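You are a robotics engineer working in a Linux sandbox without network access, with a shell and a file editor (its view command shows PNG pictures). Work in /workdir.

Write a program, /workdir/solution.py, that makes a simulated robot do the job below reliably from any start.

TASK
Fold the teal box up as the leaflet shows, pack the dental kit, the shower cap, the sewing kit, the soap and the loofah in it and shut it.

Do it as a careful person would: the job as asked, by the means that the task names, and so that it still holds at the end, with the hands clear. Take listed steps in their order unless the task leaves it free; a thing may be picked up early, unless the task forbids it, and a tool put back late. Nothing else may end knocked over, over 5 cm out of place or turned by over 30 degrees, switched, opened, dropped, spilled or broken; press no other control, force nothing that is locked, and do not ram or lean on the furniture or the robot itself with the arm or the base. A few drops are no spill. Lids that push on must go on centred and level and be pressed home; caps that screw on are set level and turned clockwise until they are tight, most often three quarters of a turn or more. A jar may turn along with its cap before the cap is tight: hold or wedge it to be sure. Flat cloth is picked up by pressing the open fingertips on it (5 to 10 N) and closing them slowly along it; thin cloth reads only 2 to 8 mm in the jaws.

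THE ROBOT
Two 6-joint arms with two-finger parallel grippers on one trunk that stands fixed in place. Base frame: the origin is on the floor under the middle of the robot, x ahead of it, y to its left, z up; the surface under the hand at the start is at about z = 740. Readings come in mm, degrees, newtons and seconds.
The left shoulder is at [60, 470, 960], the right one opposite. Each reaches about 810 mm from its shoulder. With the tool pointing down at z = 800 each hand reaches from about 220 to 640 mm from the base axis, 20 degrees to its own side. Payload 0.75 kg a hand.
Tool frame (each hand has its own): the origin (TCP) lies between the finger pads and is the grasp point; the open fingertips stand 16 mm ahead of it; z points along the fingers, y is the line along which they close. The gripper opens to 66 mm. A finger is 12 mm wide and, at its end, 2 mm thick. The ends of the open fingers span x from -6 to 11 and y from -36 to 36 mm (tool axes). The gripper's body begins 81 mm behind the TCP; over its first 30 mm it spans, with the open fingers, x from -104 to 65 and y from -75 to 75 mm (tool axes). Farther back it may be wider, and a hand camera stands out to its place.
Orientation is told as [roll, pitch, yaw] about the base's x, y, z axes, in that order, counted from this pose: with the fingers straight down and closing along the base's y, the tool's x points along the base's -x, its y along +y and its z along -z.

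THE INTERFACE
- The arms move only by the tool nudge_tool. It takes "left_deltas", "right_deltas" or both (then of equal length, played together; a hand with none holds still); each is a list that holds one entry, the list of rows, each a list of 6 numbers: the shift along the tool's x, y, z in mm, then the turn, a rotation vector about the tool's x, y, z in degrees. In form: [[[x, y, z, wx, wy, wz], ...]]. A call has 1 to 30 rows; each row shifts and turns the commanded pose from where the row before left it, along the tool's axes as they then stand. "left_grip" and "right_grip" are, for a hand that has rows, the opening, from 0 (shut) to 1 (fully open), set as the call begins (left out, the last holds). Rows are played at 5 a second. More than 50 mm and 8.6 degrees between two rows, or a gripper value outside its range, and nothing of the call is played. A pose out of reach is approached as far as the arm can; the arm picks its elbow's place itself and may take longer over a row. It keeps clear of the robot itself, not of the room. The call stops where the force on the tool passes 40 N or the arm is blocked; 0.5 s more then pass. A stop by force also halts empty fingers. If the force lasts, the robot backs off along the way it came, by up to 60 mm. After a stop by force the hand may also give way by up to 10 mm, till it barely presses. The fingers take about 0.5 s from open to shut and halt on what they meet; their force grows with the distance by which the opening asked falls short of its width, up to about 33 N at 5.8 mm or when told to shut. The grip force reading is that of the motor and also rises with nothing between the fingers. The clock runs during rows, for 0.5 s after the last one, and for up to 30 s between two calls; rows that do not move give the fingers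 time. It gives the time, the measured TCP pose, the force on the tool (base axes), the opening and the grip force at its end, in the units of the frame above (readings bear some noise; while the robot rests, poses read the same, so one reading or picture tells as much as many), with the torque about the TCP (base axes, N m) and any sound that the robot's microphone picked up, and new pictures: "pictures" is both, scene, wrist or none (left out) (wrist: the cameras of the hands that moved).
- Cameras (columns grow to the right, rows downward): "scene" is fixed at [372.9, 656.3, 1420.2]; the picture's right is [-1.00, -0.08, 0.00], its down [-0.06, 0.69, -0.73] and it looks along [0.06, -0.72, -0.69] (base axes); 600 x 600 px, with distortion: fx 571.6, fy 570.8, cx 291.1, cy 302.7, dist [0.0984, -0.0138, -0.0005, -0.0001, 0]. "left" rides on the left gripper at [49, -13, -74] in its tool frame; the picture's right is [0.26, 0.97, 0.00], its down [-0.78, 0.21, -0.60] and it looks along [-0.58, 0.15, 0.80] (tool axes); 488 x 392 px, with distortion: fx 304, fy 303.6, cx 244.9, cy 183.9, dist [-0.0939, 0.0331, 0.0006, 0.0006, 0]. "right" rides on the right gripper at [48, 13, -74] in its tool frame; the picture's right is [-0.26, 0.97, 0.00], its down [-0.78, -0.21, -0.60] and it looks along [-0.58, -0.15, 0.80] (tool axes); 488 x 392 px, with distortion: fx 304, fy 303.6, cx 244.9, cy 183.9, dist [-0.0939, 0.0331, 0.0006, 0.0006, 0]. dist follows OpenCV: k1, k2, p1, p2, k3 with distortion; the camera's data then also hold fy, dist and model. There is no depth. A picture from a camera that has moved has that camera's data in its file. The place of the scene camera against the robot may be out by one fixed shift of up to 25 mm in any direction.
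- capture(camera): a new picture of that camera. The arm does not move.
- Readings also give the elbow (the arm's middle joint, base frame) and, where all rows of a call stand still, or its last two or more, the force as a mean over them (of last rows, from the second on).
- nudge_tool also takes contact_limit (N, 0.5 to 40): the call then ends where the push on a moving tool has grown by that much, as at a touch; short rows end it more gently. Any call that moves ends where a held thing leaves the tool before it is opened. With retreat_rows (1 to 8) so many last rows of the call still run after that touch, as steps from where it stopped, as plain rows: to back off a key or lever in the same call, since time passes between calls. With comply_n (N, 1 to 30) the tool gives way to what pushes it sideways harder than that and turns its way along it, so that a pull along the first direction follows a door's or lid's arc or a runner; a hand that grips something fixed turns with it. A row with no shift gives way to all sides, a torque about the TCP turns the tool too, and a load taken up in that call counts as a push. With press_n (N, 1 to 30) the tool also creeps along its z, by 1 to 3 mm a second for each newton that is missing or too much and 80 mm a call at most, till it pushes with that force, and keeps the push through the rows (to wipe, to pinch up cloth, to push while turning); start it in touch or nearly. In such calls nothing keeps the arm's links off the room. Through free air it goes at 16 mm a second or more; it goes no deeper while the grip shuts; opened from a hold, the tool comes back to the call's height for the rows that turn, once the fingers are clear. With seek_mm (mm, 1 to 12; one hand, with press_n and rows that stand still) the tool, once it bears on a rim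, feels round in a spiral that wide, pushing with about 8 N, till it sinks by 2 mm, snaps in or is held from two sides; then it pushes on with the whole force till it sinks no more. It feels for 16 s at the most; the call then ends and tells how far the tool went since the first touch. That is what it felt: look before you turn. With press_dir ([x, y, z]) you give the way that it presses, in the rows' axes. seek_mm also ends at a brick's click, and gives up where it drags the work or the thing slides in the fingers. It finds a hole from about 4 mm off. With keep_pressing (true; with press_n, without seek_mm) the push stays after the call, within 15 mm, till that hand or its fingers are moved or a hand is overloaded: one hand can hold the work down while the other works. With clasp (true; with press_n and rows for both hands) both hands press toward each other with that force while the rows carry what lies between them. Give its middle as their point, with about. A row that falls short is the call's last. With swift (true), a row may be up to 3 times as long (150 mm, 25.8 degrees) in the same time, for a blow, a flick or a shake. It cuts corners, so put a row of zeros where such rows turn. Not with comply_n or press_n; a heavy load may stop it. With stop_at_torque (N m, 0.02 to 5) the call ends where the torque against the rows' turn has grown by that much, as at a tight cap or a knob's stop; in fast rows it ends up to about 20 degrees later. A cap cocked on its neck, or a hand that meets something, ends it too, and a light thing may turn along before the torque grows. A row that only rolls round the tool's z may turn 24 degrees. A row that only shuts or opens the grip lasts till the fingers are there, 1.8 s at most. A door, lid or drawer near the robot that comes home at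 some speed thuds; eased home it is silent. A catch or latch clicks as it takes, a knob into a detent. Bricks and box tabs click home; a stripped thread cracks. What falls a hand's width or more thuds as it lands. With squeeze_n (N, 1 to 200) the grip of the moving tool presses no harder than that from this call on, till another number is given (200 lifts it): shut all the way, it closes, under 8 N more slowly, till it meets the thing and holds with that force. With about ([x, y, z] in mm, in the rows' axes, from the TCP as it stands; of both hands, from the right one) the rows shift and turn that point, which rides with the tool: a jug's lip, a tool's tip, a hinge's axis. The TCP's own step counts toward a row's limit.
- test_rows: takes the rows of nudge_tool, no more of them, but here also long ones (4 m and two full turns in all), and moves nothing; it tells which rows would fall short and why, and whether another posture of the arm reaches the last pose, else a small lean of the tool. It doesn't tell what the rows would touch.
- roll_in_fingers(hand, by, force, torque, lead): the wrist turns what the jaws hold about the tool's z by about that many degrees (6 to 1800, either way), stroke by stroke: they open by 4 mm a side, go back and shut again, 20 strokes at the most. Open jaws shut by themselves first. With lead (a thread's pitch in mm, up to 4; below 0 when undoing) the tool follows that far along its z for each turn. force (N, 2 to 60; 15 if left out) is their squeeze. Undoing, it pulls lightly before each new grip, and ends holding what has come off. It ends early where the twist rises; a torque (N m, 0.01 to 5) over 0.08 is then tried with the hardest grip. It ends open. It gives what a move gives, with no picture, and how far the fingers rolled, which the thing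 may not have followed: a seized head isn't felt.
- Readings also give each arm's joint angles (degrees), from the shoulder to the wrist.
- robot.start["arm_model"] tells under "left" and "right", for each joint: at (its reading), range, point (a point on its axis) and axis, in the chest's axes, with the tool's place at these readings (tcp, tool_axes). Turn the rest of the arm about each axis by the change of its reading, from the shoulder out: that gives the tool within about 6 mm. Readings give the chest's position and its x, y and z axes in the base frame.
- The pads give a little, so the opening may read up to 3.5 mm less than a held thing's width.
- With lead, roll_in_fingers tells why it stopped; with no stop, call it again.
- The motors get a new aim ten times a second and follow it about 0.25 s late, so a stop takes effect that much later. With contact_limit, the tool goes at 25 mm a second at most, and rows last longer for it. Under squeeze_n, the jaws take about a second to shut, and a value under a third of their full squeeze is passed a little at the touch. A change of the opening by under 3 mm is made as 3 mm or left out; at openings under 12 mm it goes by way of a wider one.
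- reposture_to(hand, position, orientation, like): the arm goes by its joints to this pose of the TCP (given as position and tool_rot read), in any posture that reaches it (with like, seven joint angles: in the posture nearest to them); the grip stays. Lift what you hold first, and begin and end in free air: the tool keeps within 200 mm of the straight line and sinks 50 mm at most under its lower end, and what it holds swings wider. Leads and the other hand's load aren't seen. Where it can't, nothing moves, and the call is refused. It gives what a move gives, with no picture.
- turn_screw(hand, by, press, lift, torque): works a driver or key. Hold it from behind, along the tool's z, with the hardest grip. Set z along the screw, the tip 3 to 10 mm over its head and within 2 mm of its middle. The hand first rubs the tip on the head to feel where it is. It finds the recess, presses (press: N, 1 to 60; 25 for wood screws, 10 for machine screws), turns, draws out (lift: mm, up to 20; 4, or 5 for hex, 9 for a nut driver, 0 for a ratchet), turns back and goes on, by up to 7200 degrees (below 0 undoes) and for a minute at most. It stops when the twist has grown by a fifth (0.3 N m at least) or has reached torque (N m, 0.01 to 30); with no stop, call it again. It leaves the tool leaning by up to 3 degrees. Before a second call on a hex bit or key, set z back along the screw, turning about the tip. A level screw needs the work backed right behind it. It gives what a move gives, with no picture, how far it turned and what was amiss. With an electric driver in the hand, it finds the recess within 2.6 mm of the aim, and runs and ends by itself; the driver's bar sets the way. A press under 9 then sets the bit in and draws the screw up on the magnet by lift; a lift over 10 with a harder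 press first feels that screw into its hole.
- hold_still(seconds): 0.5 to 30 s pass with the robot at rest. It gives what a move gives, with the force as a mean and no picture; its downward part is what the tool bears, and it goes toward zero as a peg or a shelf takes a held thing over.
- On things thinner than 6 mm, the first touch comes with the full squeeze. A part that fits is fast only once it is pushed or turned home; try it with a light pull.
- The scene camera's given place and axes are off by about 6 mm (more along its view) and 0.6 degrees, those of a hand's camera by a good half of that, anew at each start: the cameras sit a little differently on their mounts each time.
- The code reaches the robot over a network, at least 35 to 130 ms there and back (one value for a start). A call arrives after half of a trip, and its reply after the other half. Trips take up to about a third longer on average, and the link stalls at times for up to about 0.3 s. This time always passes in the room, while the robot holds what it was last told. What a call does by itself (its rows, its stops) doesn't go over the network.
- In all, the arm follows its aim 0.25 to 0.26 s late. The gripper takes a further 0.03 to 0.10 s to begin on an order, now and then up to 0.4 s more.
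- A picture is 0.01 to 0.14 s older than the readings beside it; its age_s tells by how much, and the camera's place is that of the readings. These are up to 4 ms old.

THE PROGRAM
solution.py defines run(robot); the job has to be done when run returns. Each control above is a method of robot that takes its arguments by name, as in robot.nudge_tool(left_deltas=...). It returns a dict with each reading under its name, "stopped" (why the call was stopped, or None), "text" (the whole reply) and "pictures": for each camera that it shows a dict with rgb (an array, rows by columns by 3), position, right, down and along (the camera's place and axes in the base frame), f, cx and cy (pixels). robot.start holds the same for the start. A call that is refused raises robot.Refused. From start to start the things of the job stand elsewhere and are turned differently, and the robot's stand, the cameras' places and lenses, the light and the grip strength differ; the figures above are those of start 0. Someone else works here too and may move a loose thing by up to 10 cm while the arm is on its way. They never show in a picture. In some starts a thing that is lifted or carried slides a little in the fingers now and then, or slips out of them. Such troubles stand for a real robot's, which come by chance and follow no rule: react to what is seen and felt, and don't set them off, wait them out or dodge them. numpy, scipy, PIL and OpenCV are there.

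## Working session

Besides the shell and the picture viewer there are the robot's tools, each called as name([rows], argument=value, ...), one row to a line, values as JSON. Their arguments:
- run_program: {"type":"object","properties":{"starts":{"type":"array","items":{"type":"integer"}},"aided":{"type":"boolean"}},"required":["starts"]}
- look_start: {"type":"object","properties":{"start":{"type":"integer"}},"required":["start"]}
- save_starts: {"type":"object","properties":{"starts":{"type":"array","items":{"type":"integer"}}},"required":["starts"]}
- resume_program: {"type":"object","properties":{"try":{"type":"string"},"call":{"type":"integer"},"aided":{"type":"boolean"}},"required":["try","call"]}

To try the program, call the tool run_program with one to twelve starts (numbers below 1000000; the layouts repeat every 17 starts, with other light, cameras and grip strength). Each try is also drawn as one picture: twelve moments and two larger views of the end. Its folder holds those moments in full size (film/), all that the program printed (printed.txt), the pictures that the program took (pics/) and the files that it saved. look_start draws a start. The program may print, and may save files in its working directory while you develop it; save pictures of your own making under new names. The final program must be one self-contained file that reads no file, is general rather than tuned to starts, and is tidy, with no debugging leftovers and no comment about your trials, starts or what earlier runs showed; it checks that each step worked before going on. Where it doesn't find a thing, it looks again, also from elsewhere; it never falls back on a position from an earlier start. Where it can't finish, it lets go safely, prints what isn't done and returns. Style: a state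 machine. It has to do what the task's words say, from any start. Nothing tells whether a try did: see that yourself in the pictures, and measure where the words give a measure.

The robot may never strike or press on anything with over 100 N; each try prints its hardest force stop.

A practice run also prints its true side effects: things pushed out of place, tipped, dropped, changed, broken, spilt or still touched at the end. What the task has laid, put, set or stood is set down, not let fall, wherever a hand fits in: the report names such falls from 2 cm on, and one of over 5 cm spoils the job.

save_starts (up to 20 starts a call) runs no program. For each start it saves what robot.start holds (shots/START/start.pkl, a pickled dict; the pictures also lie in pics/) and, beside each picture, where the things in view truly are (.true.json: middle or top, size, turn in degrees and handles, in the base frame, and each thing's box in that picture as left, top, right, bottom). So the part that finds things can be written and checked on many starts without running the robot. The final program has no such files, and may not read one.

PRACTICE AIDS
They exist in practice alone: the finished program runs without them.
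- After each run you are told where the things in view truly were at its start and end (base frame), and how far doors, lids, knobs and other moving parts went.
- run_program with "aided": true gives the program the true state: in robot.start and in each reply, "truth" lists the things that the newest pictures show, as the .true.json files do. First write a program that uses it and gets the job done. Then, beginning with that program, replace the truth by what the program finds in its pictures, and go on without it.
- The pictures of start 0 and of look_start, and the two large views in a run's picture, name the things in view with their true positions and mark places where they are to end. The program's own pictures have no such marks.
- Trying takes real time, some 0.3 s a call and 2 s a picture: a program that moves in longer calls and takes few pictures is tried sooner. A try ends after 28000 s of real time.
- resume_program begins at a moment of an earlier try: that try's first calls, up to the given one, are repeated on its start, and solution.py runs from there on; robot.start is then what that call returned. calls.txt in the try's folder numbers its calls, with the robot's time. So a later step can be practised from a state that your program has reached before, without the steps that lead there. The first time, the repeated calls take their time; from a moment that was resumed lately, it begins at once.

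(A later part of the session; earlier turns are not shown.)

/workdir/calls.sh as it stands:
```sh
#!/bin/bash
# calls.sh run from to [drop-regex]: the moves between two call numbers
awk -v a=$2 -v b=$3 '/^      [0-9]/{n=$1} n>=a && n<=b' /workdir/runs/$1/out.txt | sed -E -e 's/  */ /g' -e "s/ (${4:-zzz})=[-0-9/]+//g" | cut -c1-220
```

```bash
cd /workdir && ./calls.sh 063_start7 281 473 'R|L|rfe|lfe|rbe|lbe|fr|to|in' | awk '!(($1>=325 && $1<=343)||($1>=353&&$1<=374))' | cut -c1-190
```

```text
 281 L[10 324 48] e[-2 0 -2] F[2 0 3] g66 R[-2 -19 37] e[-2 1 2] F[-7 -13 1] g0 364,70,742/-8/0
 see 284 box [358.5 70.4 -7.6 0. ] err [-5.5 0.4] 0.4 tilt 0 moved 1
 285 R[-2 -18 9] e[-2 1 4] F[-3 -5 3] g0 364,70,742/-8/0
 286 R[-2 -19 3] e[-2 1 -2] F[-1 -3 18] g0 364,70,741/-8/0
 288 L[237 -11 48] e[0 1 -2] F[0 5 2] g66 R[-106 2 3] e[1 2 -2] F[-2 2 18] g0 364,70,741/-8/0
 289 L[234 -10 14] e[0 2 -2] F[0 -2 3] g66 R[-106 2 3] e[1 2 -2] F[-2 2 17] g0 364,70,741/-8/0
 290 L[232 -14 6] e[-1 -2 1] F[0 5 2] g66 R[-106 2 3] e[1 2 -2] F[-2 2 17] g0 364,70,741/-8/0
 291 L[232 -14 5] e[-1 -2 1] F[1 2 10] g66 R[-106 2 3] e[1 2 -2] F[-2 1 17] g0 364,70,741/-8/0
 292 L[226 -14 5] e[2 -2 0] F[6 -1 -3] g66 R[-106 2 3] e[1 2 -2] F[-7 2 21] g0 364,70,741/-8/0
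 293 L[226 -14 6] e[2 -1 0] F[5 4 2] g66 R[-106 2 3] e[1 2 -2] F[-7 2 20] g0 364,70,741/-8/0
 294 L[226 -14 6] e[2 -1 0] F[5 6 2] g66 R[-106 2 3] e[1 2 -2] F[-7 3 19] g0 364,70,741/-8/0
 295 L[225 -3 10] e[1 -1 3] F[4 -9 -4] g66 R[-106 2 3] e[1 2 -2] F[-6 2 20] g0 364,70,741/-8/0
 296 L[108 -3 220] e[-7 0 2] F[2 0 -4] g66 R[-106 2 3] e[1 2 -2] F[-1 -3 19] g0 364,70,741/-8/0 ba=32 li=30 fl=3
 297 L[-52 -9 248] e[0 -1 3] F[8 10 -4] g66 R[-106 2 3] e[1 2 -2] F[-2 1 19] g0 364,70,741/-8/0 ba=62 li=41 fl=3
 298 L[-53 -9 248] e[0 -1 3] F[7 11 -4] g66 R[-106 2 3] e[1 2 -2] F[-2 1 18] g0 364,70,741/-8/0 ba=62 li=41 fl=3
 299 L[159 -10 154] e[2 -2 1] F[0 -2 3] g66 R[-106 2 3] e[1 2 -2] F[-7 5 18] g0 364,70,741/-8/0 ba=26 li=19
 300 L[170 -9 223] e[0 -2 0] F[0 0 -5] g66 R[-106 2 3] e[1 2 -2] F[-7 4 18] g0 364,70,741/-8/0 ba=23 li=17
 301 R[-2 -19 4] e[-2 1 0] F[-5 -7 1] g0 364,70,741/-8/0 ba=23 li=17
 302 R[-2 -20 67] e[-2 0 -3] F[1 1 -4] g0 364,70,741/-8/0 ba=23 li=17
 303 L[-78 223 278] e[-1 2 0] F[7 -1 0] g66 R[-33 -25 195] e[0 -3 -5] F[5 8 -1] g66 364,70,741/-8/0 ba=23 li=17
 see 307 box [358.2 69.2 -7.5 0. ] err [-5.8 -0.8] 0.5 tilt 0 moved 1 ba=36/23 li=0/17
== 307 t472 real688 move_box
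 308 L[99 -2 87] e[0 -2 2] F[-11 9 0] g36 R[114 -560 243] e[-2 -1 -1] F[7 1 1] g66 364,70,741/-8/0 ba=23
 see 310 box [357.3 70.8 -7.4 0. ] err [-6.7 0.8] 0.6 tilt 0 moved 2 ba=38/23 li=0/17
 311 L[101 1 32] e[1 1 2] F[2 -2 4] g36 364,70,741/-8/0 ba=23
 312 L[100 2 30] e[0 2 0] F[-8 7 4] g2 363,70,741/-8/0 ba=23
 313 L[211 5 77] e[0 0 2] F[-9 6 2] g2 509,-34,793/42/34 ba=30
 314 L[212 5 77] e[0 1 2] F[-9 6 2] g30 509,-47,756/41/9 ba=21
 315 L[183 25 120] e[-1 0 -4] F[10 -5 -4] g30 509,-47,756/41/9 ba=21 li=16
 316 L[-18 274 177] e[1 2 -1] F[1 -8 -1] g66 R[-192 -4 219] e[-2 1 0] F[-9 3 -1] g66 509,-47,756/41/9 ba=21 li=16
 see 319 box [501.9 -53.4 36.6 23.7] err [-7.1 -6.4] -4.4 tilt 9 moved 25 ba=26/21 li=0/16
== 319 t520 real755 fold right_wing left margin 28
 320 L[121 265 49] e[0 1 0] F[-4 8 1] g66 R[-62 252 36] e[-2 2 0] F[2 0 2] g0 506,-44,770/41/19 ba=20 li=15
 see 323 box [503.5 -55.7 40. 24. ] err [ -2.5 -11.7] -1.0 tilt 19 moved 11 ba=26/20 li=0/15
 324 R[-60 251 8] e[0 1 2] F[-5 -2 4] g0 505,-40,789/42/28 ba=20 li=10
 344 R[-61 249 66] e[-1 -1 -5] F[1 1 -4] g0 512,-44,758/43/11 ba=19 li=12 rw=97
 345 L[133 269 223] e[1 1 -1] F[2 -6 0] g66 R[-52 299 274] e[0 0 -5] F[1 1 -4] g66 512,-44,758/43/11 ba=19 li=12 rw=97
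 see 348 box [511.3 -47.1 43.1 19.9] err [-0.7 -3.1] 0.1 tilt 11 moved 15 ba=20/19 li=0/12 rw=84/97
== 348 t563 real820 fold left_wing right margin 28
 349 L[60 222 35] e[0 2 1] F[-2 8 2] g0 R[-125 199 46] e[-4 -2 -3] F[-6 -4 1] g66 510,-42,768/42/18 ba=19 li=12 rw=96
 see 353 box [511.4 -48.5 43.6 22.8] err [ 1.4 -6.5] 1.6 tilt 18 moved 2 ba=23/19 li=0/12 rw=84/96
 375 L[45 159 277] e[-1 0 -1] F[2 -4 -2] g66 R[-88 282 217] e[-1 2 -2] F[3 1 -4] g66 512,-44,758/42/11 ba=18 li=12 rw=92 lw=97
 see 378 box [509. -39.7 44.8 19. ] err [-3. 4.3] 2.8 tilt 11 moved 10 ba=19/18 li=0/12 rw=81/92 lw=84/97
== 378 t605 real883 fold flap left margin 26
 380 L[11 327 50] e[0 2 1] F[0 -6 -4] g66 516,-65,757/58/10 ba=18 li=14 rw=92 lw=97
 382 R[-2 109 33] e[-2 -1 -2] F[-9 -1 2] g0 516,-65,757/58/10 ba=18 li=14 rw=92 lw=97
 see 385 box [515.7 -64.4 58.7 18.5] err [-0.3 0.6] 0.7 tilt 10 moved 49 ba=19/18 li=0/14 rw=81/92 lw=84/97
== 385 t626 real905 fold flap left margin 12
 386 L[58 328 47] e[2 3 -3] F[0 -2 3] g66 543,-129,769/50/19 ba=22 li=16 rw=92 lw=97
 387 R[28 110 34] e[-2 0 -1] F[-2 0 3] g0 543,-129,769/50/19 ba=22 li=16 rw=92 lw=97
 see 390 box [ 549.6 -133. 52.1 21.7] err [ 6.6 -4. ] 2.1 tilt 19 moved 79 ba=22/22 li=0/16 rw=81/92 lw=77/97
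== 390 t640 real926 move_box
 391 R[-102 36 110] e[-2 -1 -1] F[11 -1 -2] g36 543,-129,769/50/19 ba=22 li=16 rw=92 lw=97
 see 393 box [ 551.3 -128.3 50.4 23.6] err [8.3 0.7] 0.4 tilt 19 moved 7 ba=24/22 li=0/16 rw=81/92 lw=76/97
 394 R[-102 17 60] e[-1 1 1] F[-8 0 3] g36 543,-129,769/50/19 ba=22 li=16
 395 R[-102 17 60] e[-1 0 0] F[-7 1 2] g2 545,-122,770/51/20 ba=21 li=16 rw=92
 396 R[-147 68 59] e[-2 -1 -1] F[3 -1 4] g2 498,-151,769/31/18 ba=21 li=16 lw=97
 397 R[-147 68 59] e[-2 -1 -1] F[-1 0 0] g30 501,-155,746/31/3 ba=21 li=16 lw=97
 398 R[-139 90 114] e[-2 0 -1] F[0 0 -5] g30 501,-155,746/31/3 ba=21 li=16 lw=97
 399 L[-161 187 152] e[-2 1 -2] F[3 8 1] g66 R[-86 28 187] e[-2 -1 -1] F[1 0 -4] g66 474,-183,757/57/7 ba=34 li=22 rw=92 lw=97
 see 402 box [ 470.8 -174.1 61.2 13.8] err [-3.2 8.9] 4.2 tilt 7 moved 94 ba=16/34 li=0/22 rw=81/92 lw=76/97
== 402 t665 real964 move_box
 403 L[556 387 173] e[0 1 -1] F[-4 5 -2] g66 R[-111 -21 114] e[-2 0 0] F[7 -4 -2] g36 511,-166,746/32/3 ba=23 lw=97
 see 405 box [ 502.3 -151. 34.9 16.4] err [-8.7 15. ] 2.9 tilt 3 moved 88 ba=18/23 li=0/22 rw=85/92 lw=75/97
Trouble: the box has moved
 406 L[286 594 171] e[-2 1 -2] F[0 1 1] g66 511,-166,746/32/3 ba=23
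 407 L[287 593 193] e[-1 0 0] F[0 0 -5] g66 511,-166,746/32/3 ba=23
 408 R[-129 -69 114] e[-1 -1 0] F[8 0 -2] g50 511,-166,746/32/3 ba=23
 409 R[-130 -69 133] e[-1 0 -1] F[0 -1 -5] g50 511,-166,746/32/3 ba=23 lw=97
== 409 t685 real997 review
 410 L[84 215 218] e[-4 0 0] F[-4 13 -3] g66 R[-49 -31 314] e[-3 -1 0] F[1 -1 -4] g66 511,-166,746/32/3 ba=23 li=17 rw=92 lw=97
 see 413 box [ 504. -161.4 33.1 7.5] err [-7. 4.6] 1.1 tilt 3 moved 12 ba=9/23 li=0/17 rw=93/92 lw=75/97
== 413 t689 real1005 move_box
 414 R[-98 12 96] e[-2 0 1] F[-8 -1 0] g36 511,-166,746/32/3 ba=23 rw=92 lw=97
 see 416 box [ 508.7 -156.9 33.3 7.1] err [-2.3 9.1] 1.3 tilt 3 moved 7 ba=9/23 li=0/17 rw=93/92 lw=83/97
 417 R[-102 4 42] e[-2 0 1] F[2 0 3] g36 511,-166,746/32/3 ba=23 rw=92
 418 R[-102 4 41] e[-2 -1 0] F[1 1 3] g2 515,-163,746/33/3 ba=23 rw=92
 419 R[-126 82 44] e[0 0 0] F[-4 -2 2] g2 460,-130,749/21/5 ba=22 li=17 rw=92
 420 R[-126 83 44] e[1 1 0] F[-3 -1 1] g30 460,-129,741/21/0 ba=22 li=17 rw=92
 421 R[-124 92 102] e[-2 0 -1] F[0 0 -5] g30 460,-129,741/21/0 ba=22 rw=92 lw=97
 422 L[95 282 262] e[1 1 -2] F[4 -8 0] g66 R[-69 17 187] e[-2 0 -1] F[0 1 -4] g66 460,-129,741/21/0 ba=22 rw=92 lw=97
 see 425 box [ 456.1 -124.3 22.8 2.8] err [-3.9 4.7] 1.8 tilt 0 moved 4 ba=2/22 li=0/17 rw=92/92 lw=83/97
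== 425 t713 real1042 fold flap left margin 28
 426 L[-13 326 48] e[-2 1 -1] F[3 -7 -3] g66 R[0 108 34] e[0 -2 1] F[-12 -7 2] g0 459,-126,767/23/17 ba=19 li=15 rw=92 lw=97
 see 429 box [ 460.3 -134.2 23.3 10.8] err [ 1.3 -8.2] 0.3 tilt 17 moved 11 ba=10/19 li=0/15 rw=91/92 lw=83/97
 430 R[0 109 3] e[0 -1 0] F[4 1 2] g0 459,-126,767/23/17 ba=19 li=15 rw=92 lw=97
 431 R[0 109 2] e[0 -1 -1] F[7 4 26] g0 459,-125,769/23/19 ba=19 li=15 rw=92 lw=97
 433 L[28 11 48] e[1 1 -1] F[6 2 1] g66 R[-192 0 2] e[-1 0 -1] F[4 -7 27] g0 459,-125,769/23/19 ba=19 li=15 rw=92 lw=97
 434 L[24 10 16] e[1 0 0] F[5 1 3] g66 R[-192 0 2] e[-1 0 -1] F[4 -7 27] g0 459,-125,769/23/19 ba=19 li=6 rw=92 lw=97
 435 L[22 10 5] e[0 0 1] F[7 1 7] g66 R[-192 0 2] e[-1 0 -1] F[4 -8 26] g0 459,-125,769/23/19 ba=19 li=2 rw=92 lw=97
 436 L[21 10 5] e[0 0 1] F[9 1 18] g66 R[-192 0 2] e[-1 0 -1] F[4 -7 26] g0 459,-125,769/23/19 ba=19 li=2 rw=92 lw=97
 437 L[17 8 5] e[5 -2 0] F[24 4 19] g66 R[-192 0 2] e[-1 0 -1] F[-5 -6 26] g0 459,-125,769/23/19 ba=19 li=2 rw=92 lw=97
 438 L[16 7 6] e[4 -4 1] F[15 0 12] g66 R[-192 0 2] e[-1 0 -1] F[-4 -5 27] g0 459,-125,769/23/19 ba=19 li=2 fl=2 rw=92 lw=97
 439 L[16 7 8] e[3 -4 1] F[16 2 13] g66 R[-192 0 2] e[-1 0 -1] F[-4 -4 28] g0 459,-125,769/23/19 ba=19 li=2 fl=4 rw=92 lw=97
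 440 L[16 -2 7] e[5 -2 -1] F[30 3 15] g66 R[-192 0 2] e[-1 0 -1] F[-5 -4 28] g0 459,-125,769/23/19 ba=19 fl=8 rw=92 lw=97
 441 L[10 -3 34] e[13 -4 -9] F[25 2 0] g66 R[-192 0 2] e[-2 0 -1] F[-2 -7 27] g0 459,-125,769/23/19 ba=19 li=14 fl=-23 rw=92 lw=97
 442 L[3 -7 24] e[24 -13 -13] F[38 2 7] g66 R[-201 -2 2] e[-10 -2 -1] F[-6 1 27] g0 461,-135,769/21/19 ba=19 li=8 fl=2 rw=92 lw=97
 STOP stopped in row 3 (left hand): the force on the tool passed its limit at 40 N (the readings are from after the stop); the commanded pose is now the measured one
 443 L[2 -8 23] e[0 0 0] F[-3 -1 0] g66 R[-204 -2 3] e[0 0 0] F[0 -2 5] g0 463,-137,769/21/19 ba=19 li=7 fl=4 rw=92 lw=97
flap: stopped in row 3 (left hand): the force on the tool passed its limit at 40 N (the readings are from after the stop); the commanded pose is now the measured one
 444 L[8 303 24] e[0 0 1] F[1 -1 -5] g66 463,-137,769/21/19 ba=19 li=8 fl=3 rw=92 lw=97
 445 L[8 300 123] e[0 -2 8] F[0 -4 -3] g66 463,-137,769/21/19 ba=19 li=10 fl=-2 rw=92 lw=97
 447 R[3 97 4] e[1 0 2] F[6 3 -4] g0 464,-139,764/21/15 ba=19 li=10 fl=-2 rw=92 lw=97
 448 R[5 98 77] e[3 2 9] F[1 -1 -4] g0 465,-142,741/21/0 ba=20 li=10 fl=-2 rw=92 lw=97
 449 L[-172 352 140] e[-1 2 -2] F[-1 -7 -2] g66 R[-41 309 235] e[-1 2 9] F[10 8 0] g66 465,-142,741/21/0 ba=20 li=10 fl=-2 rw=92 lw=97
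 see 453 box [ 463.5 -141.9 21.1 3.1] err [-1.5 0.1] 0.1 tilt 0 moved 11 ba=3/20 li=0/10 fl=60/-2 rw=82/92 lw=84/97
== 453 t751 real1094 move_box
 454 L[171 622 172] e[-1 1 -2] F[-5 1 -1] g66 R[-104 -12 88] e[-2 -2 0] F[8 2 -4] g36 465,-142,741/21/0 ba=20 li=10 lw=97
 see 456 box [ 462.8 -141.8 20.8 3.2] err [-2.2 0.2] -0.2 tilt 0 moved 1 ba=3/20 li=0/10 fl=60/-2 rw=83/92 lw=84/97
 457 R[-104 2 34] e[-2 0 -1] F[3 0 2] g36 465,-142,741/21/0 ba=20 li=10 rw=92 lw=97
 458 R[-103 2 33] e[-2 0 -1] F[1 -1 6] g2 465,-142,742/21/0 ba=20 li=10 rw=92 lw=97
 459 R[-80 273 35] e[-1 0 0] F[-8 -8 1] g2 392,51,744/-19/1 ba=20 li=10 fl=-2 rw=92 lw=97
 460 R[-78 275 36] e[0 1 1] F[-8 -9 0] g30 392,52,741/-19/0 ba=20 li=10 fl=-2 rw=92 lw=97
 461 R[-88 264 90] e[-1 0 -3] F[9 10 -3] g30 392,52,741/-19/0 ba=20 li=10 fl=-2 rw=92 lw=97
 462 L[-119 200 216] e[-1 0 -1] F[-7 0 -1] g66 R[-39 -127 186] e[1 -2 -2] F[3 12 0] g66 392,52,741/-19/0 ba=20 li=10 fl=-2 rw=92 lw=97
 see 465 box [389.7 48.6 -19.1 0. ] err [-2.3 -3.4] -0.1 tilt 0 moved 4 ba=3/20 li=0/10 fl=60/-2 rw=81/92 lw=82/97
== 465 t780 real1131 pack
 466 L[-140 430 175] e[-2 1 1] F[7 4 0] g66 R[6 -346 208] e[-2 -2 0] F[5 8 -2] g66 392,52,741/-19/0 li=10 fl=-2 rw=92 lw=97
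 see 469 box [388.1 49.5 -18.9 0. ] err [-3.9 -2.5] 0.1 tilt 0 moved 2 ba=3/20 li=0/10 fl=60/-2 rw=81/92 lw=82/97
 see 469 dental kit True [ 329.2 -378.3 748. -79. ] ('err', array([-4.8, 0.7]), np.float64(-0.0), 758.0, 0)
Trouble: no way to pack the dental kit
 470 R[6 -347 208] e[0 -1 0] F[5 8 -2] g66 392,52,741/-19/0 li=10 fl=-2 rw=92 lw=97
 471 R[5 -347 229] e[-1 -1 0] F[0 0 -4] g66 392,52,741/-19/0 li=10 fl=-2 rw=92 lw=97
 472 L[-138 431 175] e[-2 0 0] F[7 3 -1] g66 392,52,741/-19/0 li=10 fl=-2 rw=92 lw=97
 473 L[-138 431 195] e[-1 0 0] F[0 0 -4] g66 392,52,741/-19/0 li=10 fl=-2 rw=92 lw=97
Not done: dental kit, shower cap, sewing kit, soap, loofah, shut
== end 473 t788 real1138 ['back', 'flap', 'front', 'inner', 'left', 'left_back_ear', 'left_front_ear', 'left_wing', 'right', 'right_back_ear', 'right_front_ear', 'right_wing', 'tabs']
```

```bash
cd /workdir && ./calls.sh 063_start4 276 300 'R|L|rfe|lfe|rbe|lbe|fr|to|in' | cut -c1-170; ./calls.sh 063_start0 84 108 'R|rfe|rbe' | cut -c1-170
```

```text
 276 L[9 326 48] e[-3 1 -1] F[1 -1 3] g66 R[-5 -20 35] e[-5 0 0] F[-2 -10 3] g0 347,64,742/-12/0
 see 279 box [342.7 63.5 -12.2 0. ] err [-4.3 -0.5] -0.2 tilt 0 moved 2
 280 R[-1 -22 5] e[-1 -2 0] F[0 0 4] g0 347,64,742/-12/0
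 281 R[-1 -21 4] e[-1 -1 -1] F[1 8 22] g0 347,64,741/-12/0
 283 L[239 -11 47] e[1 2 -2] F[0 6 1] g66 R[-108 1 4] e[-1 1 -1] F[7 -1 23] g0 347,64,741/-12/0
 284 L[234 -9 14] e[0 4 -3] F[0 2 4] g66 R[-108 1 4] e[-1 1 -1] F[8 0 23] g0 347,64,741/-12/0
 285 L[233 -17 8] e[0 -4 4] F[0 5 4] g66 R[-108 1 4] e[-1 1 -1] F[8 -2 23] g0 347,64,741/-12/0
 286 L[233 -17 5] e[0 -4 0] F[1 2 4] g66 R[-108 1 4] e[-1 1 -1] F[8 -1 22] g0 347,64,741/-12/0
 287 L[226 -17 5] e[2 -4 0] F[4 -3 -4] g66 R[-108 1 4] e[-1 1 -1] F[-7 1 24] g0 347,64,741/-12/0
 288 L[226 -17 7] e[1 -3 1] F[5 4 2] g66 R[-108 1 4] e[-1 1 -1] F[-8 2 25] g0 347,64,741/-12/0
 289 L[226 -17 7] e[1 -3 1] F[4 4 2] g66 R[-108 1 4] e[-1 1 -1] F[-9 2 25] g0 347,64,741/-12/0
 290 L[225 -6 8] e[1 -3 1] F[4 -9 -6] g66 R[-108 1 4] e[-1 1 -1] F[-9 1 24] g0 347,64,741/-12/0
 291 L[106 -5 222] e[-10 0 4] F[0 1 -4] g66 R[-108 1 4] e[-1 1 -1] F[-2 1 21] g0 347,64,741/-12/0 ba=5 li=6
 292 L[-55 -10 250] e[-3 -2 5] F[7 10 -4] g66 R[-108 1 4] e[-1 1 -1] F[0 -1 20] g0 347,64,741/-12/0 ba=5 li=6
 293 L[-55 -11 250] e[-4 -2 5] F[6 8 -3] g66 R[-108 1 4] e[-1 1 -1] F[0 1 20] g0 347,64,741/-12/0 ba=5 li=6
 294 L[161 -9 154] e[3 -1 1] F[0 -2 2] g66 R[-108 1 4] e[-1 1 -1] F[-2 1 21] g0 347,64,741/-12/0 ba=5
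 295 L[172 -8 223] e[2 0 1] F[0 -1 -5] g66 R[-108 1 4] e[-1 1 -1] F[-3 1 22] g0 347,64,741/-12/0 ba=5
 296 R[-1 -21 5] e[-1 -1 0] F[-3 -10 6] g0 347,64,741/-12/0 ba=5
 297 R[0 -20 66] e[0 0 -3] F[0 0 -5] g0 347,63,741/-12/0 ba=5
 298 L[-89 214 277] e[-1 0 0] F[7 -1 0] g66 R[-49 56 312] e[-1 2 -2] F[1 5 -2] g66 347,63,741/-12/0 ba=5 li=6
 see 301 box [343.8 64.3 -11.9 0. ] err [-3.2 1.3] 0.1 tilt 0 moved 2 ba=10/5 li=0/6
== 301 t463 real636 fold back left margin 28
 84 L[28 11 17] e[0 -1 1] F[5 -2 3] g66 R[-161 66 5] e[0 0 -1] F[-3 -14 23] g0 401,181,741/-25/0
 85 L[28 13 4] e[0 1 0] F[5 -2 13] g66 R[-161 66 5] e[0 0 -1] F[-2 -15 22] g0 401,181,741/-25/0
 86 L[28 13 4] e[0 1 0] F[5 -4 22] g66 R[-161 66 5] e[0 0 -1] F[-3 -14 22] g0 401,181,741/-25/0
 STOP stopped in row 5 (left hand): the force on the tool passed its limit at 40 N (the readings are from after the stop); the commanded pose is now the measured one
 87 L[27 13 3] e[0 0 0] F[1 -1 8] g66 R[-161 66 5] e[0 0 0] F[-2 1 2] g0 401,181,742/-25/0
 88 L[3 16 13] e[-14 3 8] F[5 -2 2] g66 R[-157 68 5] e[5 2 -1] F[-7 -10 13] g0 397,181,741/-25/0
 89 L[2 17 11] e[-15 3 5] F[7 -4 13] g66 R[-157 68 5] e[5 2 -1] F[-8 -12 13] g0 397,181,741/-25/0
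 90 L[3 6 10] e[-13 4 3] F[15 -4 21] g66 R[-157 68 5] e[5 2 -1] F[-8 -10 13] g0 397,181,741/-25/0
 91 L[-13 5 57] e[-10 2 8] F[1 0 -4] g66 R[-156 69 5] e[5 2 0] F[-3 7 16] g0 397,181,741/-25/0
 92 L[-30 9 51] e[-6 1 5] F[5 -3 1] g66 R[-156 69 5] e[5 3 -1] F[-3 0 17] g0 397,181,741/-25/0
 93 L[-58 10 51] e[-8 2 6] F[5 -2 4] g66 R[-156 69 5] e[5 2 -1] F[-3 -1 18] g0 397,181,741/-25/0
 94 L[-69 10 40] e[-4 1 3] F[-6 3 -2] g66 R[-156 69 5] e[5 3 -1] F[-2 5 18] g0 397,181,741/-25/0
 95 L[-63 6 19] e[7 -3 -8] F[0 2 4] g66 R[-156 69 5] e[5 3 -1] F[-1 3 16] g0 397,181,741/-25/0
 96 L[-63 6 18] e[7 -3 -8] F[-2 1 4] g66 R[-156 69 5] e[5 3 -1] F[0 7 16] g0 397,181,741/-25/0
 97 L[-26 9 49] e[-2 2 3] F[-7 3 -4] g66 R[-156 69 5] e[5 3 -1] F[1 8 18] g0 397,181,741/-25/0
 98 L[-25 12 109] e[0 4 3] F[0 -1 -6] g66 R[-156 69 5] e[5 3 -1] F[0 8 18] g0 397,181,741/-25/0
 99 R[61 -56 12] e[1 3 6] F[0 -1 -5] g0 397,181,742/-25/0
 100 R[61 -54 81] e[1 5 10] F[0 0 -5] g0 397,181,742/-25/0
 101 R[284 -610 177] e[-3 2 3] F[8 3 -1] g0 397,181,742/-25/0
 103 L[-140 288 177] e[-2 -4 3] F[1 0 -5] g66 397,181,742/-25/0
 105 L[-6 -74 193] e[1 -4 1] F[-8 3 -2] g66 397,181,742/-25/0
 106 R[-203 -108 274] e[2 1 -5] F[-4 15 3] g66 397,181,742/-25/0
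 see 110 box [397. 177.6 -26. 0. ] err [-0. -3.4] -1.0 tilt 0 moved 5
== 110 t203 real273 fold left left margin 13
```

```bash
cd /workdir && cat ov.py; ls runs/063_start4/pics | tail -22 | tr '\n' ' '; python3 ov.py 063_start4 299 300 301; ./calls.sh 063_start4 302 344 'R|L|rfe|lfe|rbe|lbe|fr|to|in' | cut -c1-170 | head -22
```

```text
"""ov.py run call... : the pictures of these calls with the outline of the job saved next after them"""
import sys, glob, re, rec, devjob
from tv import *
def job_after(d, c):
    ns = sorted(int(re.findall(r'job(\d+)', f)[0]) for f in glob.glob(f'/workdir/runs/{d}/job*.pkl'))
    return pickle.load(open(f'/workdir/runs/{d}/job{next((n for n in ns if n >= c), ns[-1])}.pkl', 'rb'))
def views_at(L, c):
    r = next(l[3] for l in L[c::-1] if 'left_position' in l[3])
    return [View(k, dict(p, rgb=cv2.imdecode(p['rgb'], 1)), None if k == 'scene' else A(k, r)) for k, p in L[c][3]['pictures'].items()]
def true_box(L, c, like):
    T = {}
    for l in L[:c + 1]: T.update({t['name'].replace('teal box ', ''): t for t in l[3].get('truth') or []})
    return BOX.state(like, **{n: T.get(devjob.tname(n, T), {}).get('now', 0) for n in BOX.names[1:]}), T
if __name__ == '__main__':
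    d = sys.argv[1]; L = rec.load(d, False); ims = []
    for c in map(int, sys.argv[2:]):
        J = job_after(d, c)
        ims += [draw(J['sight'], v, [(BOX, J['box'])] + [(ITEMS[n], s) for n, s in J['items'].items()]) for v in views_at(L, c)]
    tile(ims, min(3, len(ims)), 1.3 if len(ims) < 4 else 1.1)
340_left.json 340_left.png 352_right.json 352_right.png 353_left.json 353_left.png 354_scene.json 354_scene.png 356_left.json 356_left.png 357_right.json 357_right.png 358_scene.json 358_scene.png 361_left.json 361_left.png 373_right.json 373_right.png 374_left.json 374_left.png 375_scene.json 375_scene.png  302 L[2 321 94] e[0 1 1] F[-8 -1 0] g66 R[3 -40 39] e[3 0 4] F[1 2 3] g0 347,63,741/-12/0 li=6
 see 306 box [342.2 63.7 -12. 0. ] err [-4.8 0.7] -0.0 tilt 0 moved 2 ba=10/5 li=0/6
 307 R[-2 -40 9] e[-2 0 4] F[0 0 6] g0 347,63,741/-12/0 li=6
 308 R[-4 -41 5] e[-4 -1 0] F[0 3 19] g0 346,60,741/-12/0 li=7
 310 L[230 2 92] e[1 2 -1] F[1 -9 -2] g66 R[-127 4 5] e[-1 4 0] F[1 0 19] g0 346,60,741/-12/0 li=7
 311 L[229 4 38] e[0 4 1] F[-1 1 2] g66 R[-127 4 5] e[-1 4 0] F[2 1 20] g0 346,60,741/-12/0 li=7
 312 L[102 4 218] e[-10 5 1] F[0 0 -4] g66 R[-127 4 5] e[-1 4 0] F[-3 1 22] g0 346,60,741/-12/0 ba=4 li=7
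 313 L[-58 -2 247] e[-2 4 3] F[7 9 -3] g66 R[-127 4 5] e[-1 4 0] F[2 -1 23] g0 346,60,741/-12/0 ba=4 li=7
 314 L[-59 -3 247] e[-2 4 3] F[6 9 -4] g66 R[-127 4 5] e[-1 4 0] F[3 -1 23] g0 346,60,741/-12/0 ba=4 li=7
 315 L[155 -4 150] e[1 1 -2] F[-1 -1 2] g66 R[-127 4 5] e[-1 4 0] F[4 -2 23] g0 346,60,741/-12/0 li=7
 316 L[165 -3 222] e[0 2 0] F[-1 -1 -4] g66 R[-127 4 5] e[-1 4 0] F[4 -2 24] g0 346,60,741/-12/0 ba=4
 317 R[-4 -41 5] e[-4 -1 0] F[-4 -7 4] g0 346,60,741/-12/0 ba=4
 318 R[-1 -40 66] e[-1 0 -4] F[0 0 -5] g0 346,59,741/-12/0 ba=4
 319 L[-90 213 276] e[-3 -1 -2] F[7 -1 0] g66 R[-53 56 310] e[-4 1 -4] F[0 2 -4] g66 346,59,741/-12/0 ba=4 li=7
 see 323 box [342.1 60.2 -11.5 0. ] err [-3.9 1.2] 0.5 tilt 0 moved 4 ba=10/4 li=0/7
== 323 t492 real676 fold back left margin 28
 324 L[0 322 91] e[-2 2 -1] F[-6 -1 2] g66 R[-1 -21 37] e[-1 -1 2] F[1 1 2] g0 346,59,741/-12/0
 see 327 box [340.2 59.2 -11.6 0. ] err [-5.8 0.2] 0.4 tilt 0 moved 2 ba=10/4 li=0/7
 328 R[0 -20 7] e[0 0 3] F[-2 -12 5] g0 346,60,741/-12/0 ba=4 li=7
 329 R[0 -18 7] e[0 2 2] F[1 5 24] g0 346,61,741/-12/0 ba=4 li=7
 331 L[238 0 91] e[2 2 -2] F[0 -8 -3] g66 R[-105 0 7] e[2 0 2] F[5 0 24] g0 346,61,741/-12/0 ba=4 li=7
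 332 L[237 1 39] e[1 3 1] F[0 -2 3] g66 R[-105 0 7] e[2 0 2] F[6 -1 24] g0 346,61,741/-12/0 ba=4 li=7
```

View /workdir/v/a.png

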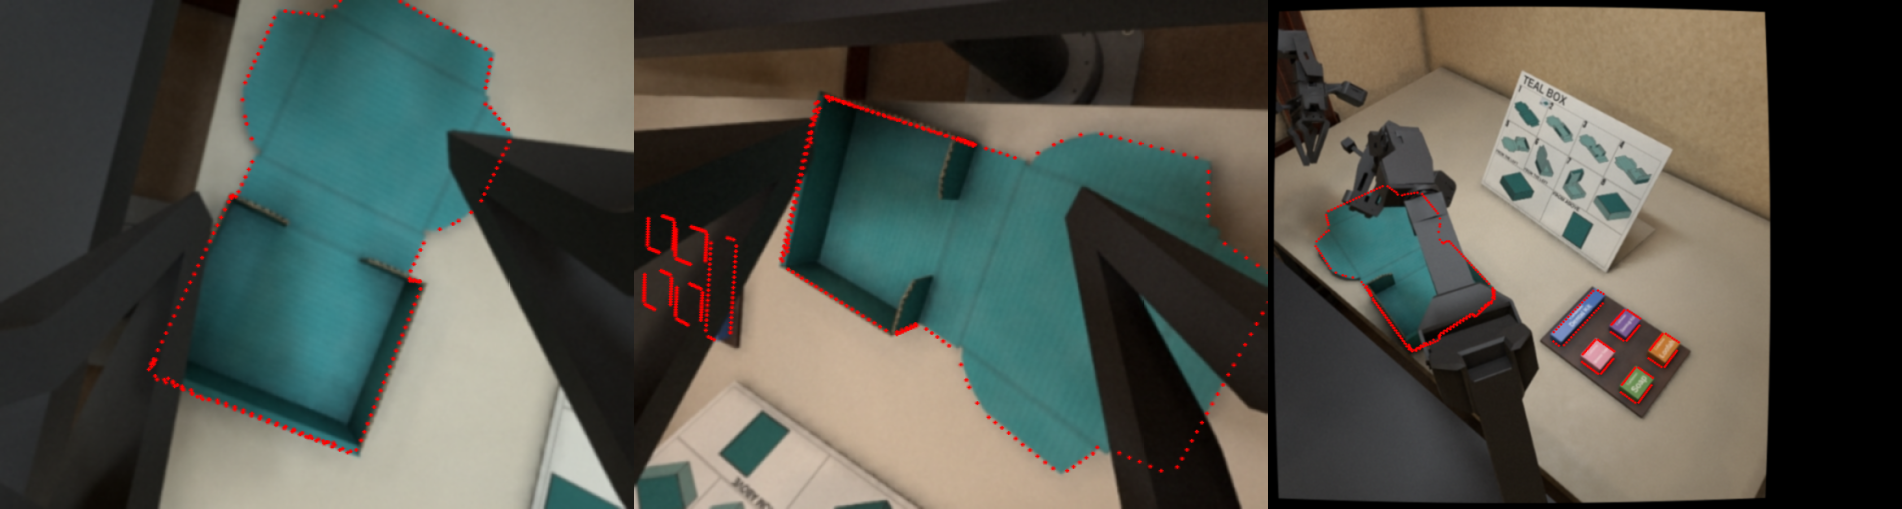

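```bash
cd /workdir
f(){ ./calls.sh $1 $2 $3 'R|L|rbe|lbe' | sed -E 's/ L\[[^g]*g0//; s/ [0-9]+,[0-9]+,74[0-9]\/[-0-9]+\/0//' | cut -c1-150; }; f 063_start2 238 256; f 063_start7 210 228; f 063_start4 198 218; f 063_start2 269 290
```

```text
 239 R[87 -11 51] e[1 0 1] F[5 -9 2] g66 rfe=89 lfe=90
 240 R[83 -10 17] e[1 0 1] F[4 -8 2] g66 rfe=90 lfe=90
 241 R[80 -11 6] e[-1 0 2] F[4 -7 2] g66 rfe=90 lfe=90
 242 R[79 -10 3] e[-1 1 -1] F[4 -6 8] g66 rfe=90 lfe=90
 243 R[79 -8 3] e[7 3 0] F[14 -12 15] g66 rfe=90 lfe=90
 244 R[74 -10 4] e[2 2 1] F[3 7 3] g66 rfe=90 lfe=90
 245 R[74 -10 5] e[2 1 1] F[4 5 3] g66 rfe=90 lfe=90
 246 R[75 1 5] e[4 2 0] F[13 -9 5] g66 rfe=90 lfe=89
 247 R[71 0 35] e[9 2 -6] F[8 -2 -4] g66 fr=9 to=8 in=7 rfe=90 lfe=89
 248 R[56 8 39] e[16 8 1] F[14 -7 8] g66 to=21 in=33 rfe=90 lfe=89
 249 R[-2 -4 35] e[0 1 1] F[12 -8 3] g66 fr=9 to=21 in=111 rfe=90 lfe=89
 250 R[31 -8 18] e[1 -1 -4] F[-5 9 -4] g66 to=9 in=58 rfe=90 lfe=89
 251 R[28 -7 14] e[3 0 -1] F[6 -1 3] g66 to=8 in=61 rfe=90 lfe=89
 252 R[27 -6 20] e[8 1 -6] F[10 -3 -7] g66 fr=6 to=8 in=61 rfe=90 lfe=89
 253 R[16 -2 41] e[14 5 1] F[19 -16 5] g66 fr=32 to=10 in=60 rfe=90 lfe=89
 254 R[-36 3 64] e[-6 8 22] F[9 -6 16] g66 fr=90 to=10 in=58 rfe=90 lfe=90
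 255 R[20 -6 39] e[1 -1 -4] F[-9 11 -4] g66 fr=43 to=9 in=58 rfe=90 lfe=90
 256 R[24 -7 114] e[0 -2 -4] F[0 0 -4] g66 fr=43 to=9 in=58 rfe=89 lfe=90
 211 R[91 -12 48] e[3 1 -1] F[-8 6 -3] g66 rfe=90 lfe=89
 212 R[85 -12 16] e[1 1 0] F[6 -4 2] g66 rfe=89 lfe=89
 213 R[83 -12 5] e[0 0 1] F[5 -4 2] g66 rfe=89 lfe=89
 214 R[82 -12 4] e[-1 0 0] F[2 -1 9] g66 rfe=89 lfe=89
 215 R[79 -10 4] e[4 2 0] F[15 -4 16] g66 rfe=89 lfe=89
 216 R[74 -11 6] e[0 2 1] F[1 3 2] g66 rfe=89 lfe=89
 217 R[74 -12 7] e[-1 2 2] F[0 2 2] g66 fr=2 rfe=89 lfe=89
 218 R[75 -1 7] e[1 2 0] F[17 -5 5] g66 fr=2 rfe=89 lfe=89
 219 R[69 -1 39] e[5 2 -4] F[8 -1 -4] g66 fr=9 to=9 in=9 rfe=89 lfe=89
 220 R[39 -1 41] e[-3 1 3] F[13 -1 2] g66 fr=10 to=41 in=17 rfe=89 lfe=89
 221 R[-3 -8 38] e[-3 -1 2] F[14 -3 3] g66 fr=8 to=109 in=13 rfe=89 lfe=89
 222 R[34 -8 21] e[1 0 -2] F[-7 4 -4] g66 to=54 in=5 rfe=89 lfe=89
 223 R[25 -7 18] e[-2 1 2] F[0 0 2] g66 to=59 in=5 rfe=89 lfe=89
 224 R[22 -8 26] e[1 1 -1] F[9 -2 -6] g66 fr=8 to=68 in=5 rfe=89 lfe=89
 225 R[8 -5 45] e[4 3 3] F[23 -7 8] g66 fr=36 to=72 in=5 rfe=89 lfe=89
 226 R[-39 -4 60] e[-11 3 18] F[10 -2 11] g66 fr=90 to=76 in=5 rfe=90 lfe=90
 227 R[23 -7 42] e[1 0 -3] F[-11 5 -4] g66 fr=43 to=55 in=5 rfe=89 lfe=89
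 228 R[28 -8 118] e[1 -1 -1] F[0 0 -4] g66 fr=43 to=55 in=5 rfe=90 lfe=89
 198 rfe=89 lfe=90
 199 rfe=89 lfe=90
 201 R[92 11 50] e[3 -1 1] F[0 -1 -1] g66 rfe=89 lfe=90
 202 R[84 11 17] e[-1 -1 1] F[5 -2 3] g66 rfe=89 lfe=88
 203 R[82 14 5] e[-1 1 1] F[2 -1 4] g66 rfe=89 lfe=88
 204 R[82 14 5] e[-1 1 1] F[1 -1 12] g66 rfe=89 lfe=88
 205 R[82 13 5] e[7 1 -1] F[23 -7 18] g66 rfe=89 lfe=88
 206 R[76 15 5] e[1 2 -1] F[16 -6 7] g66 rfe=89 lfe=88
 207 R[76 15 6] e[1 2 -1] F[15 -5 6] g66 fr=2 rfe=89 lfe=88
 208 R[74 4 6] e[0 2 -1] F[16 -5 2] g66 fr=2 rfe=89 lfe=88
 209 R[69 6 39] e[4 3 -5] F[9 -1 -4] g66 fr=8 to=10 in=9 rfe=89 lfe=88
 210 R[38 5 42] e[-4 3 2] F[13 -3 4] g66 fr=4 to=42 in=26 rfe=89 lfe=88
 211 R[1 10 37] e[0 3 0] F[16 -4 2] g66 fr=10 to=99 in=22 rfe=89 lfe=88
 212 R[36 9 21] e[3 0 -3] F[-8 4 -4] g66 to=49 in=10 rfe=89 lfe=88
 213 R[28 8 16] e[1 0 -1] F[5 -2 3] g66 to=50 in=10 rfe=89 lfe=88
 214 R[23 9 25] e[2 0 -3] F[8 0 -5] g66 fr=7 to=65 in=10 rfe=89 lfe=88
 215 R[7 10 47] e[2 3 4] F[22 -5 9] g66 fr=40 to=70 in=10 rfe=89 lfe=88
 216 R[-37 9 61] e[-9 2 17] F[10 -3 12] g66 fr=90 to=68 in=10 rfe=90 lfe=90
 217 R[24 9 42] e[1 2 -3] F[-11 4 -4] g66 fr=43 to=49 in=10 rfe=89 lfe=88
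 218 R[29 9 117] e[2 2 -4] F[0 -1 -5] g66 fr=43 to=49 in=10 rfe=89 lfe=90
 270 R[72 -2 121] e[0 -2 -4] F[-6 11 -2] g66 fr=42 to=9 in=58 rfe=89 lfe=90
 271 R[72 -1 79] e[0 -1 -1] F[0 2 3] g66 fr=42 to=9 in=58 rfe=90 lfe=90
 272 R[28 -2 81] e[0 -2 0] F[7 -9 1] g66 fr=63 to=10 in=68 rfe=90 lfe=90
 273 R[8 -2 70] e[0 -2 -2] F[9 -9 2] g66 fr=74 to=11 in=78 rfe=90 lfe=90
 274 R[-2 -1 45] e[2 -1 -3] F[5 -7 5] g66 fr=82 to=15 in=102 rfe=90 lfe=90
 275 R[-13 -3 44] e[3 -2 -4] F[8 -10 3] g44 fr=81 to=16 in=104 rfe=89 lfe=90
 276 R[-11 -3 18] e[5 -2 -6] F[0 2 4] g44 fr=76 to=8 in=63 rfe=89 lfe=90
 277 R[-2 0 2] e[9 0 -4] F[0 1 9] g44 fr=65 to=9 in=63 rfe=89 lfe=90
 278 R[-4 -1 2] e[4 0 -4] F[-8 12 -1] g29 fr=74 to=9 in=60 rfe=89 lfe=90
 279 R[0 -1 2] e[3 -1 -4] F[-7 8 -2] g27 fr=71 to=8 in=61 rfe=89 lfe=90
 280 R[0 -1 2] e[3 -1 -4] F[-5 8 -2] g26 fr=71 to=8 in=61 rfe=89 lfe=90
 281 R[2 -1 1] e[5 -1 -5] F[-5 10 0] g26 fr=64 to=9 in=61 rfe=89 lfe=90
 282 R[-1 -1 7] e[2 -1 1] F[11 -10 2] g25 367,69,743/19/1 fr=81 to=8 in=57 rfe=89 lfe=90
 283 R[-1 -1 7] e[2 -1 1] F[10 -10 3] g25 367,69,743/19/1 fr=82 to=8 in=57 rfe=89 lfe=90
inner: the card is not between the jaws
 284 R[-1 -89 6] e[0 -3 -1] F[11 9 -4] g40 fr=72 to=8 in=58 rfe=89 lfe=90
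 285 R[-1 -90 109] e[0 -4 -5] F[1 0 -4] g39 fr=44 to=8 in=58 rfe=89 lfe=90
 287 fr=44 to=8 in=58 rfe=89 lfe=90
 288 fr=44 to=8 in=58 rfe=89 lfe=90
 289 L[-147 102 219] e[-5 6 2] F[3 -7 1] g66 fr=44 to=8 in=58 rfe=89 lfe=90
```

```bash
cd /workdir && cat > st.sh <<'E'
#!/bin/bash
# st.sh run a b [drop]: worker's moves only
./calls.sh $1 $2 $3 "${4:-R|L|rbe|lbe}" | sed -E 's/(g[0-9]+) [LR]\[[^g]*g0/\1/; s/ [0-9]+,[-0-9]+,74[0-2]\/[-0-9]+\/0//; s/ \(the readings.*//' | cut -c1-170
E
chmod +x st.sh; ./st.sh 063_start7 241 257; ./st.sh 063_start4 234 250;  ./st.sh 063_start4 263 270
```

```text
 242 R[86 1 117] e[1 1 0] F[7 -5 0] g66 fr=43 to=55 in=5 rfe=89 lfe=89
 243 R[88 1 73] e[2 1 0] F[-1 1 2] g66 fr=43 to=55 in=5 rfe=89 lfe=89
 244 R[31 1 81] e[2 1 -1] F[11 -4 2] g66 fr=61 to=65 in=5 rfe=89 lfe=89
 245 R[10 2 71] e[3 1 -1] F[10 -4 1] g66 fr=72 to=76 in=7 rfe=89 lfe=89
 246 R[-2 2 50] e[3 1 2] F[12 -5 10] g65 fr=79 to=91 in=16 rfe=92 lfe=91
 247 R[-13 2 50] e[3 1 2] F[12 -4 6] g43 fr=81 to=92 in=14 rfe=97 lfe=96
 248 R[-17 2 44] e[-1 2 20] F[11 -3 28] g44 fr=84 to=87 in=25 rfe=99 lfe=98
 249 R[-9 1 4] e[3 1 -2] F[-5 1 4] g44 fr=89 to=97 in=56 rfe=90 lfe=90
 250 R[-10 0 6] e[-2 0 0] F[-18 6 -5] g29 364,70,743/-8/1 fr=89 to=97 in=63 rfe=90 lfe=90
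 251 R[-7 0 9] e[-4 0 3] F[-16 5 -4] g19 364,69,744/-8/2 fr=89 to=79 in=89 ba=2 rfe=90 lfe=90
 252 R[-7 0 8] e[-4 0 2] F[-15 6 -4] g18 364,69,744/-8/2 fr=89 to=78 in=90 ba=2 rfe=90 lfe=90
 253 R[-3 0 3] e[1 0 -3] F[-13 5 -7] g9 fr=90 to=71 in=109 rfe=90 lfe=90
 254 R[-2 0 11] e[1 0 5] F[19 -7 8] g9 364,69,745/-8/3 fr=90 to=76 in=104 ba=2 rfe=90 lfe=90
 255 R[-2 0 11] e[1 0 5] F[17 -7 6] g9 364,69,745/-8/3 fr=90 to=76 in=104 ba=2 rfe=90 lfe=90
 256 R[-1 0 8] e[2 0 2] F[12 -3 2] g30 fr=90 to=79 in=100 rfe=90 lfe=90
 257 R[-2 0 79] e[2 0 -1] F[0 0 -4] g30 fr=90 to=80 in=99 rfe=90 lfe=90
 234 R[75 0 79] e[1 0 0] F[-1 0 3] g66 fr=43 to=49 in=10 rfe=89 lfe=88
 235 R[29 2 81] e[1 1 -1] F[10 -3 1] g66 fr=63 to=60 in=11 rfe=89 lfe=88
 236 R[10 1 71] e[2 1 -1] F[10 -1 1] g66 fr=74 to=71 in=13 rfe=89 lfe=88
 237 R[-3 1 47] e[1 1 -1] F[10 -2 6] g66 fr=84 to=91 in=19 rfe=90 lfe=90
 238 R[-14 1 48] e[2 1 0] F[11 -2 4] g43 fr=83 to=89 in=22 rfe=89 lfe=89
 239 R[-15 1 25] e[0 0 1] F[-4 3 7] g44 fr=88 to=97 in=39 rfe=90 lfe=90
 240 R[-11 -1 4] e[1 -1 -2] F[-4 1 5] g44 fr=89 to=97 in=53 rfe=90 lfe=90
 STOP stopped in row 4 (right hand): the held thing left the tool; the commanded pose is now the measured one
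 241 R[-9 -1 5] e[0 0 0] F[4 -2 -1] g28 fr=89 to=97 in=61 rfe=90 lfe=90
 242 R[-9 0 8] e[-1 0 2] F[-1 1 -5] g29 344,59,743/-13/1 fr=89 to=96 in=60 rfe=90 lfe=90
 243 R[-6 1 13] e[-2 0 7] F[-11 3 -3] g17 345,60,746/-13/3 fr=89 to=76 in=93 ba=3 rfe=90 lfe=90
 244 R[-4 1 12] e[-1 1 6] F[-7 3 -3] g14 346,60,745/-13/3 fr=89 to=72 in=101 ba=3 rfe=90 lfe=90
 245 R[-2 1 6] e[1 1 0] F[-11 4 -7] g9 fr=90 to=70 in=110 rfe=90 lfe=90
 246 R[-3 3 17] e[0 3 11] F[21 -6 5] g9 348,62,748/-12/4 fr=90 to=80 in=101 ba=4 rfe=90 lfe=90 heard: click, click
 247 R[-3 3 17] e[0 3 11] F[20 -6 5] g9 348,62,748/-12/4 fr=90 to=80 in=101 ba=4 rfe=90 lfe=90
 248 R[-7 2 17] e[-3 2 11] F[11 -3 2] g30 fr=90 to=80 in=100 rfe=90 lfe=90
 249 R[-4 2 88] e[0 2 8] F[0 0 -5] g30 fr=90 to=80 in=100 rfe=90 lfe=90
 250 L[2 111 4] e[2 1 1] F[-2 1 -1] g0 fr=90 to=80 in=100 rfe=90 lfe=90
 263 L[-8 1 83] e[-3 0 -2] F[12 10 -3] g0 fr=90 to=80 in=100 lfe=90
 264 L[-6 3 67] e[-1 2 2] F[1 1 3] g0 fr=90 to=80 in=100 lfe=90
 265 L[-7 2 56] e[-2 2 1] F[2 1 2] g0 fr=90 to=80 in=100 lfe=90
 266 L[-8 2 54] e[-3 2 -1] F[6 5 17] g0 fr=90 to=89 in=90 lfe=90
 267 L[-8 2 54] e[-3 2 -1] F[7 7 29] g0 fr=90 to=90 in=90 lfe=90
 268 L[-8 1 60] e[-3 1 -5] F[1 1 -4] g0 fr=89 to=90 in=90 lfe=90
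 269 L[-9 1 106] e[-4 1 -4] F[1 1 -5] g0 fr=89 to=90 in=90 lfe=90
 270 L[-43 -189 195] e[-4 -4 -6] F[4 -7 -1] g66 R[2 -318 214] e[0 2 -4] F[0 0 2] g66 fr=89 to=90 in=90 lfe=90
 see 275 box [341.8 64.9 -12.4 0. ] err [-5.2 0.9] -0.4 tilt 0 moved 4 fr=88/89 to=90/90 in=90/90 rfe=83/90 lfe=81/90
== 275 t427 real586 fold back left margin 28
```

```bash
cd /workdir && ./st.sh 061_start4 224 230 'rbe|lbe'; ./st.sh 061_start4 247 253 'rbe|lbe'; grep -E 'see (262|294|324) box' runs/063_start2/out.txt | cut -c60-;  grep -E 'see (234) box' runs/063_start7/out.txt | cut -c60-; grep -E 'see (225) box' runs/063_start4/out.txt | cut -c60-
```

```text
 224 R[82 2 121] e[-6 2 5] F[3 0 1] g66 fr=42 to=52 in=5 R=89 rfe=91 L=90 lfe=90
 225 R[84 1 76] e[-5 0 6] F[-2 0 2] g66 fr=42 to=52 in=5 rfe=90 lfe=88
 226 R[24 1 89] e[-5 1 7] F[11 0 0] g66 fr=65 to=63 in=6 rfe=90 lfe=88
 227 R[3 1 78] e[-4 1 6] F[12 0 2] g66 fr=76 to=70 in=7 rfe=90 lfe=89
 228 R[-9 1 53] e[-5 1 5] F[10 0 4] g66 fr=82 to=91 in=10 rfe=90 lfe=89
 229 R[-20 1 55] e[-4 1 7] F[13 -1 6] g44 fr=88 to=83 in=9 rfe=90 lfe=90
 230 R[-25 1 55] e[-8 0 31] F[6 0 35] g46 fr=91 to=82 in=7 rfe=112 lfe=112
 STOP stopped in row 3 (right hand): the force on the tool passed its limit at 49 N
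 247 R[80 3 125] e[-3 2 5] F[-11 0 -2] g66 fr=49 to=52 in=5 R=89 rfe=91 L=90 lfe=90
 248 R[79 2 82] e[-3 2 7] F[-2 0 3] g66 fr=49 to=52 in=5 rfe=91 L=90 lfe=88
 249 R[22 0 93] e[-6 -1 11] F[11 -1 0] g66 fr=50 to=52 in=5 rfe=91 L=90 lfe=88
 250 R[4 -1 81] e[-3 -1 9] F[11 0 0] g66 fr=49 to=52 in=5 rfe=91 L=90 lfe=88
 251 R[-9 -2 56] e[-4 -2 8] F[12 -1 5] g66 fr=46 to=80 in=7 rfe=91 L=90 lfe=88
 252 R[-20 -2 56] e[-3 -2 8] F[14 -1 5] g44 fr=66 to=92 in=9 rfe=91 L=89 lfe=88
 253 R[-22 -2 54] e[-5 -2 30] F[22 -1 31] g46 fr=65 to=98 in=9 rfe=91 L=90 lfe=93
 STOP stopped in row 3 (right hand): the force on the tool passed its limit at 49 N
.1 tilt 0 moved 9 fr=55/42 to=44/9 in=-1/58 R=86/87 rfe=88/90 rbe=91/89 L=79/90 lfe=89/90 lbe=95/90
.0 tilt 0 moved 2 fr=43/44 to=62/8 in=-1/58 R=86/87 rfe=89/89 rbe=90/89 L=80/90 lfe=88/90 lbe=94/90
 tilt 0 moved 2 fr=41/44 to=68/9 in=-1/60 R=86/87 rfe=90/89 rbe=90/89 L=81/90 lfe=91/90 lbe=96/90
4 tilt 0 moved 2 fr=45/43 to=51/55 in=7/5 R=90/89 rfe=90/89 rbe=91/90 L=90/90 lfe=91/89 lbe=89/90
7 tilt 0 moved 7 fr=53/43 to=45/49 in=3/10 R=93/90 rfe=89/89 rbe=91/90 L=88/89 lfe=84/88 lbe=90/90
```

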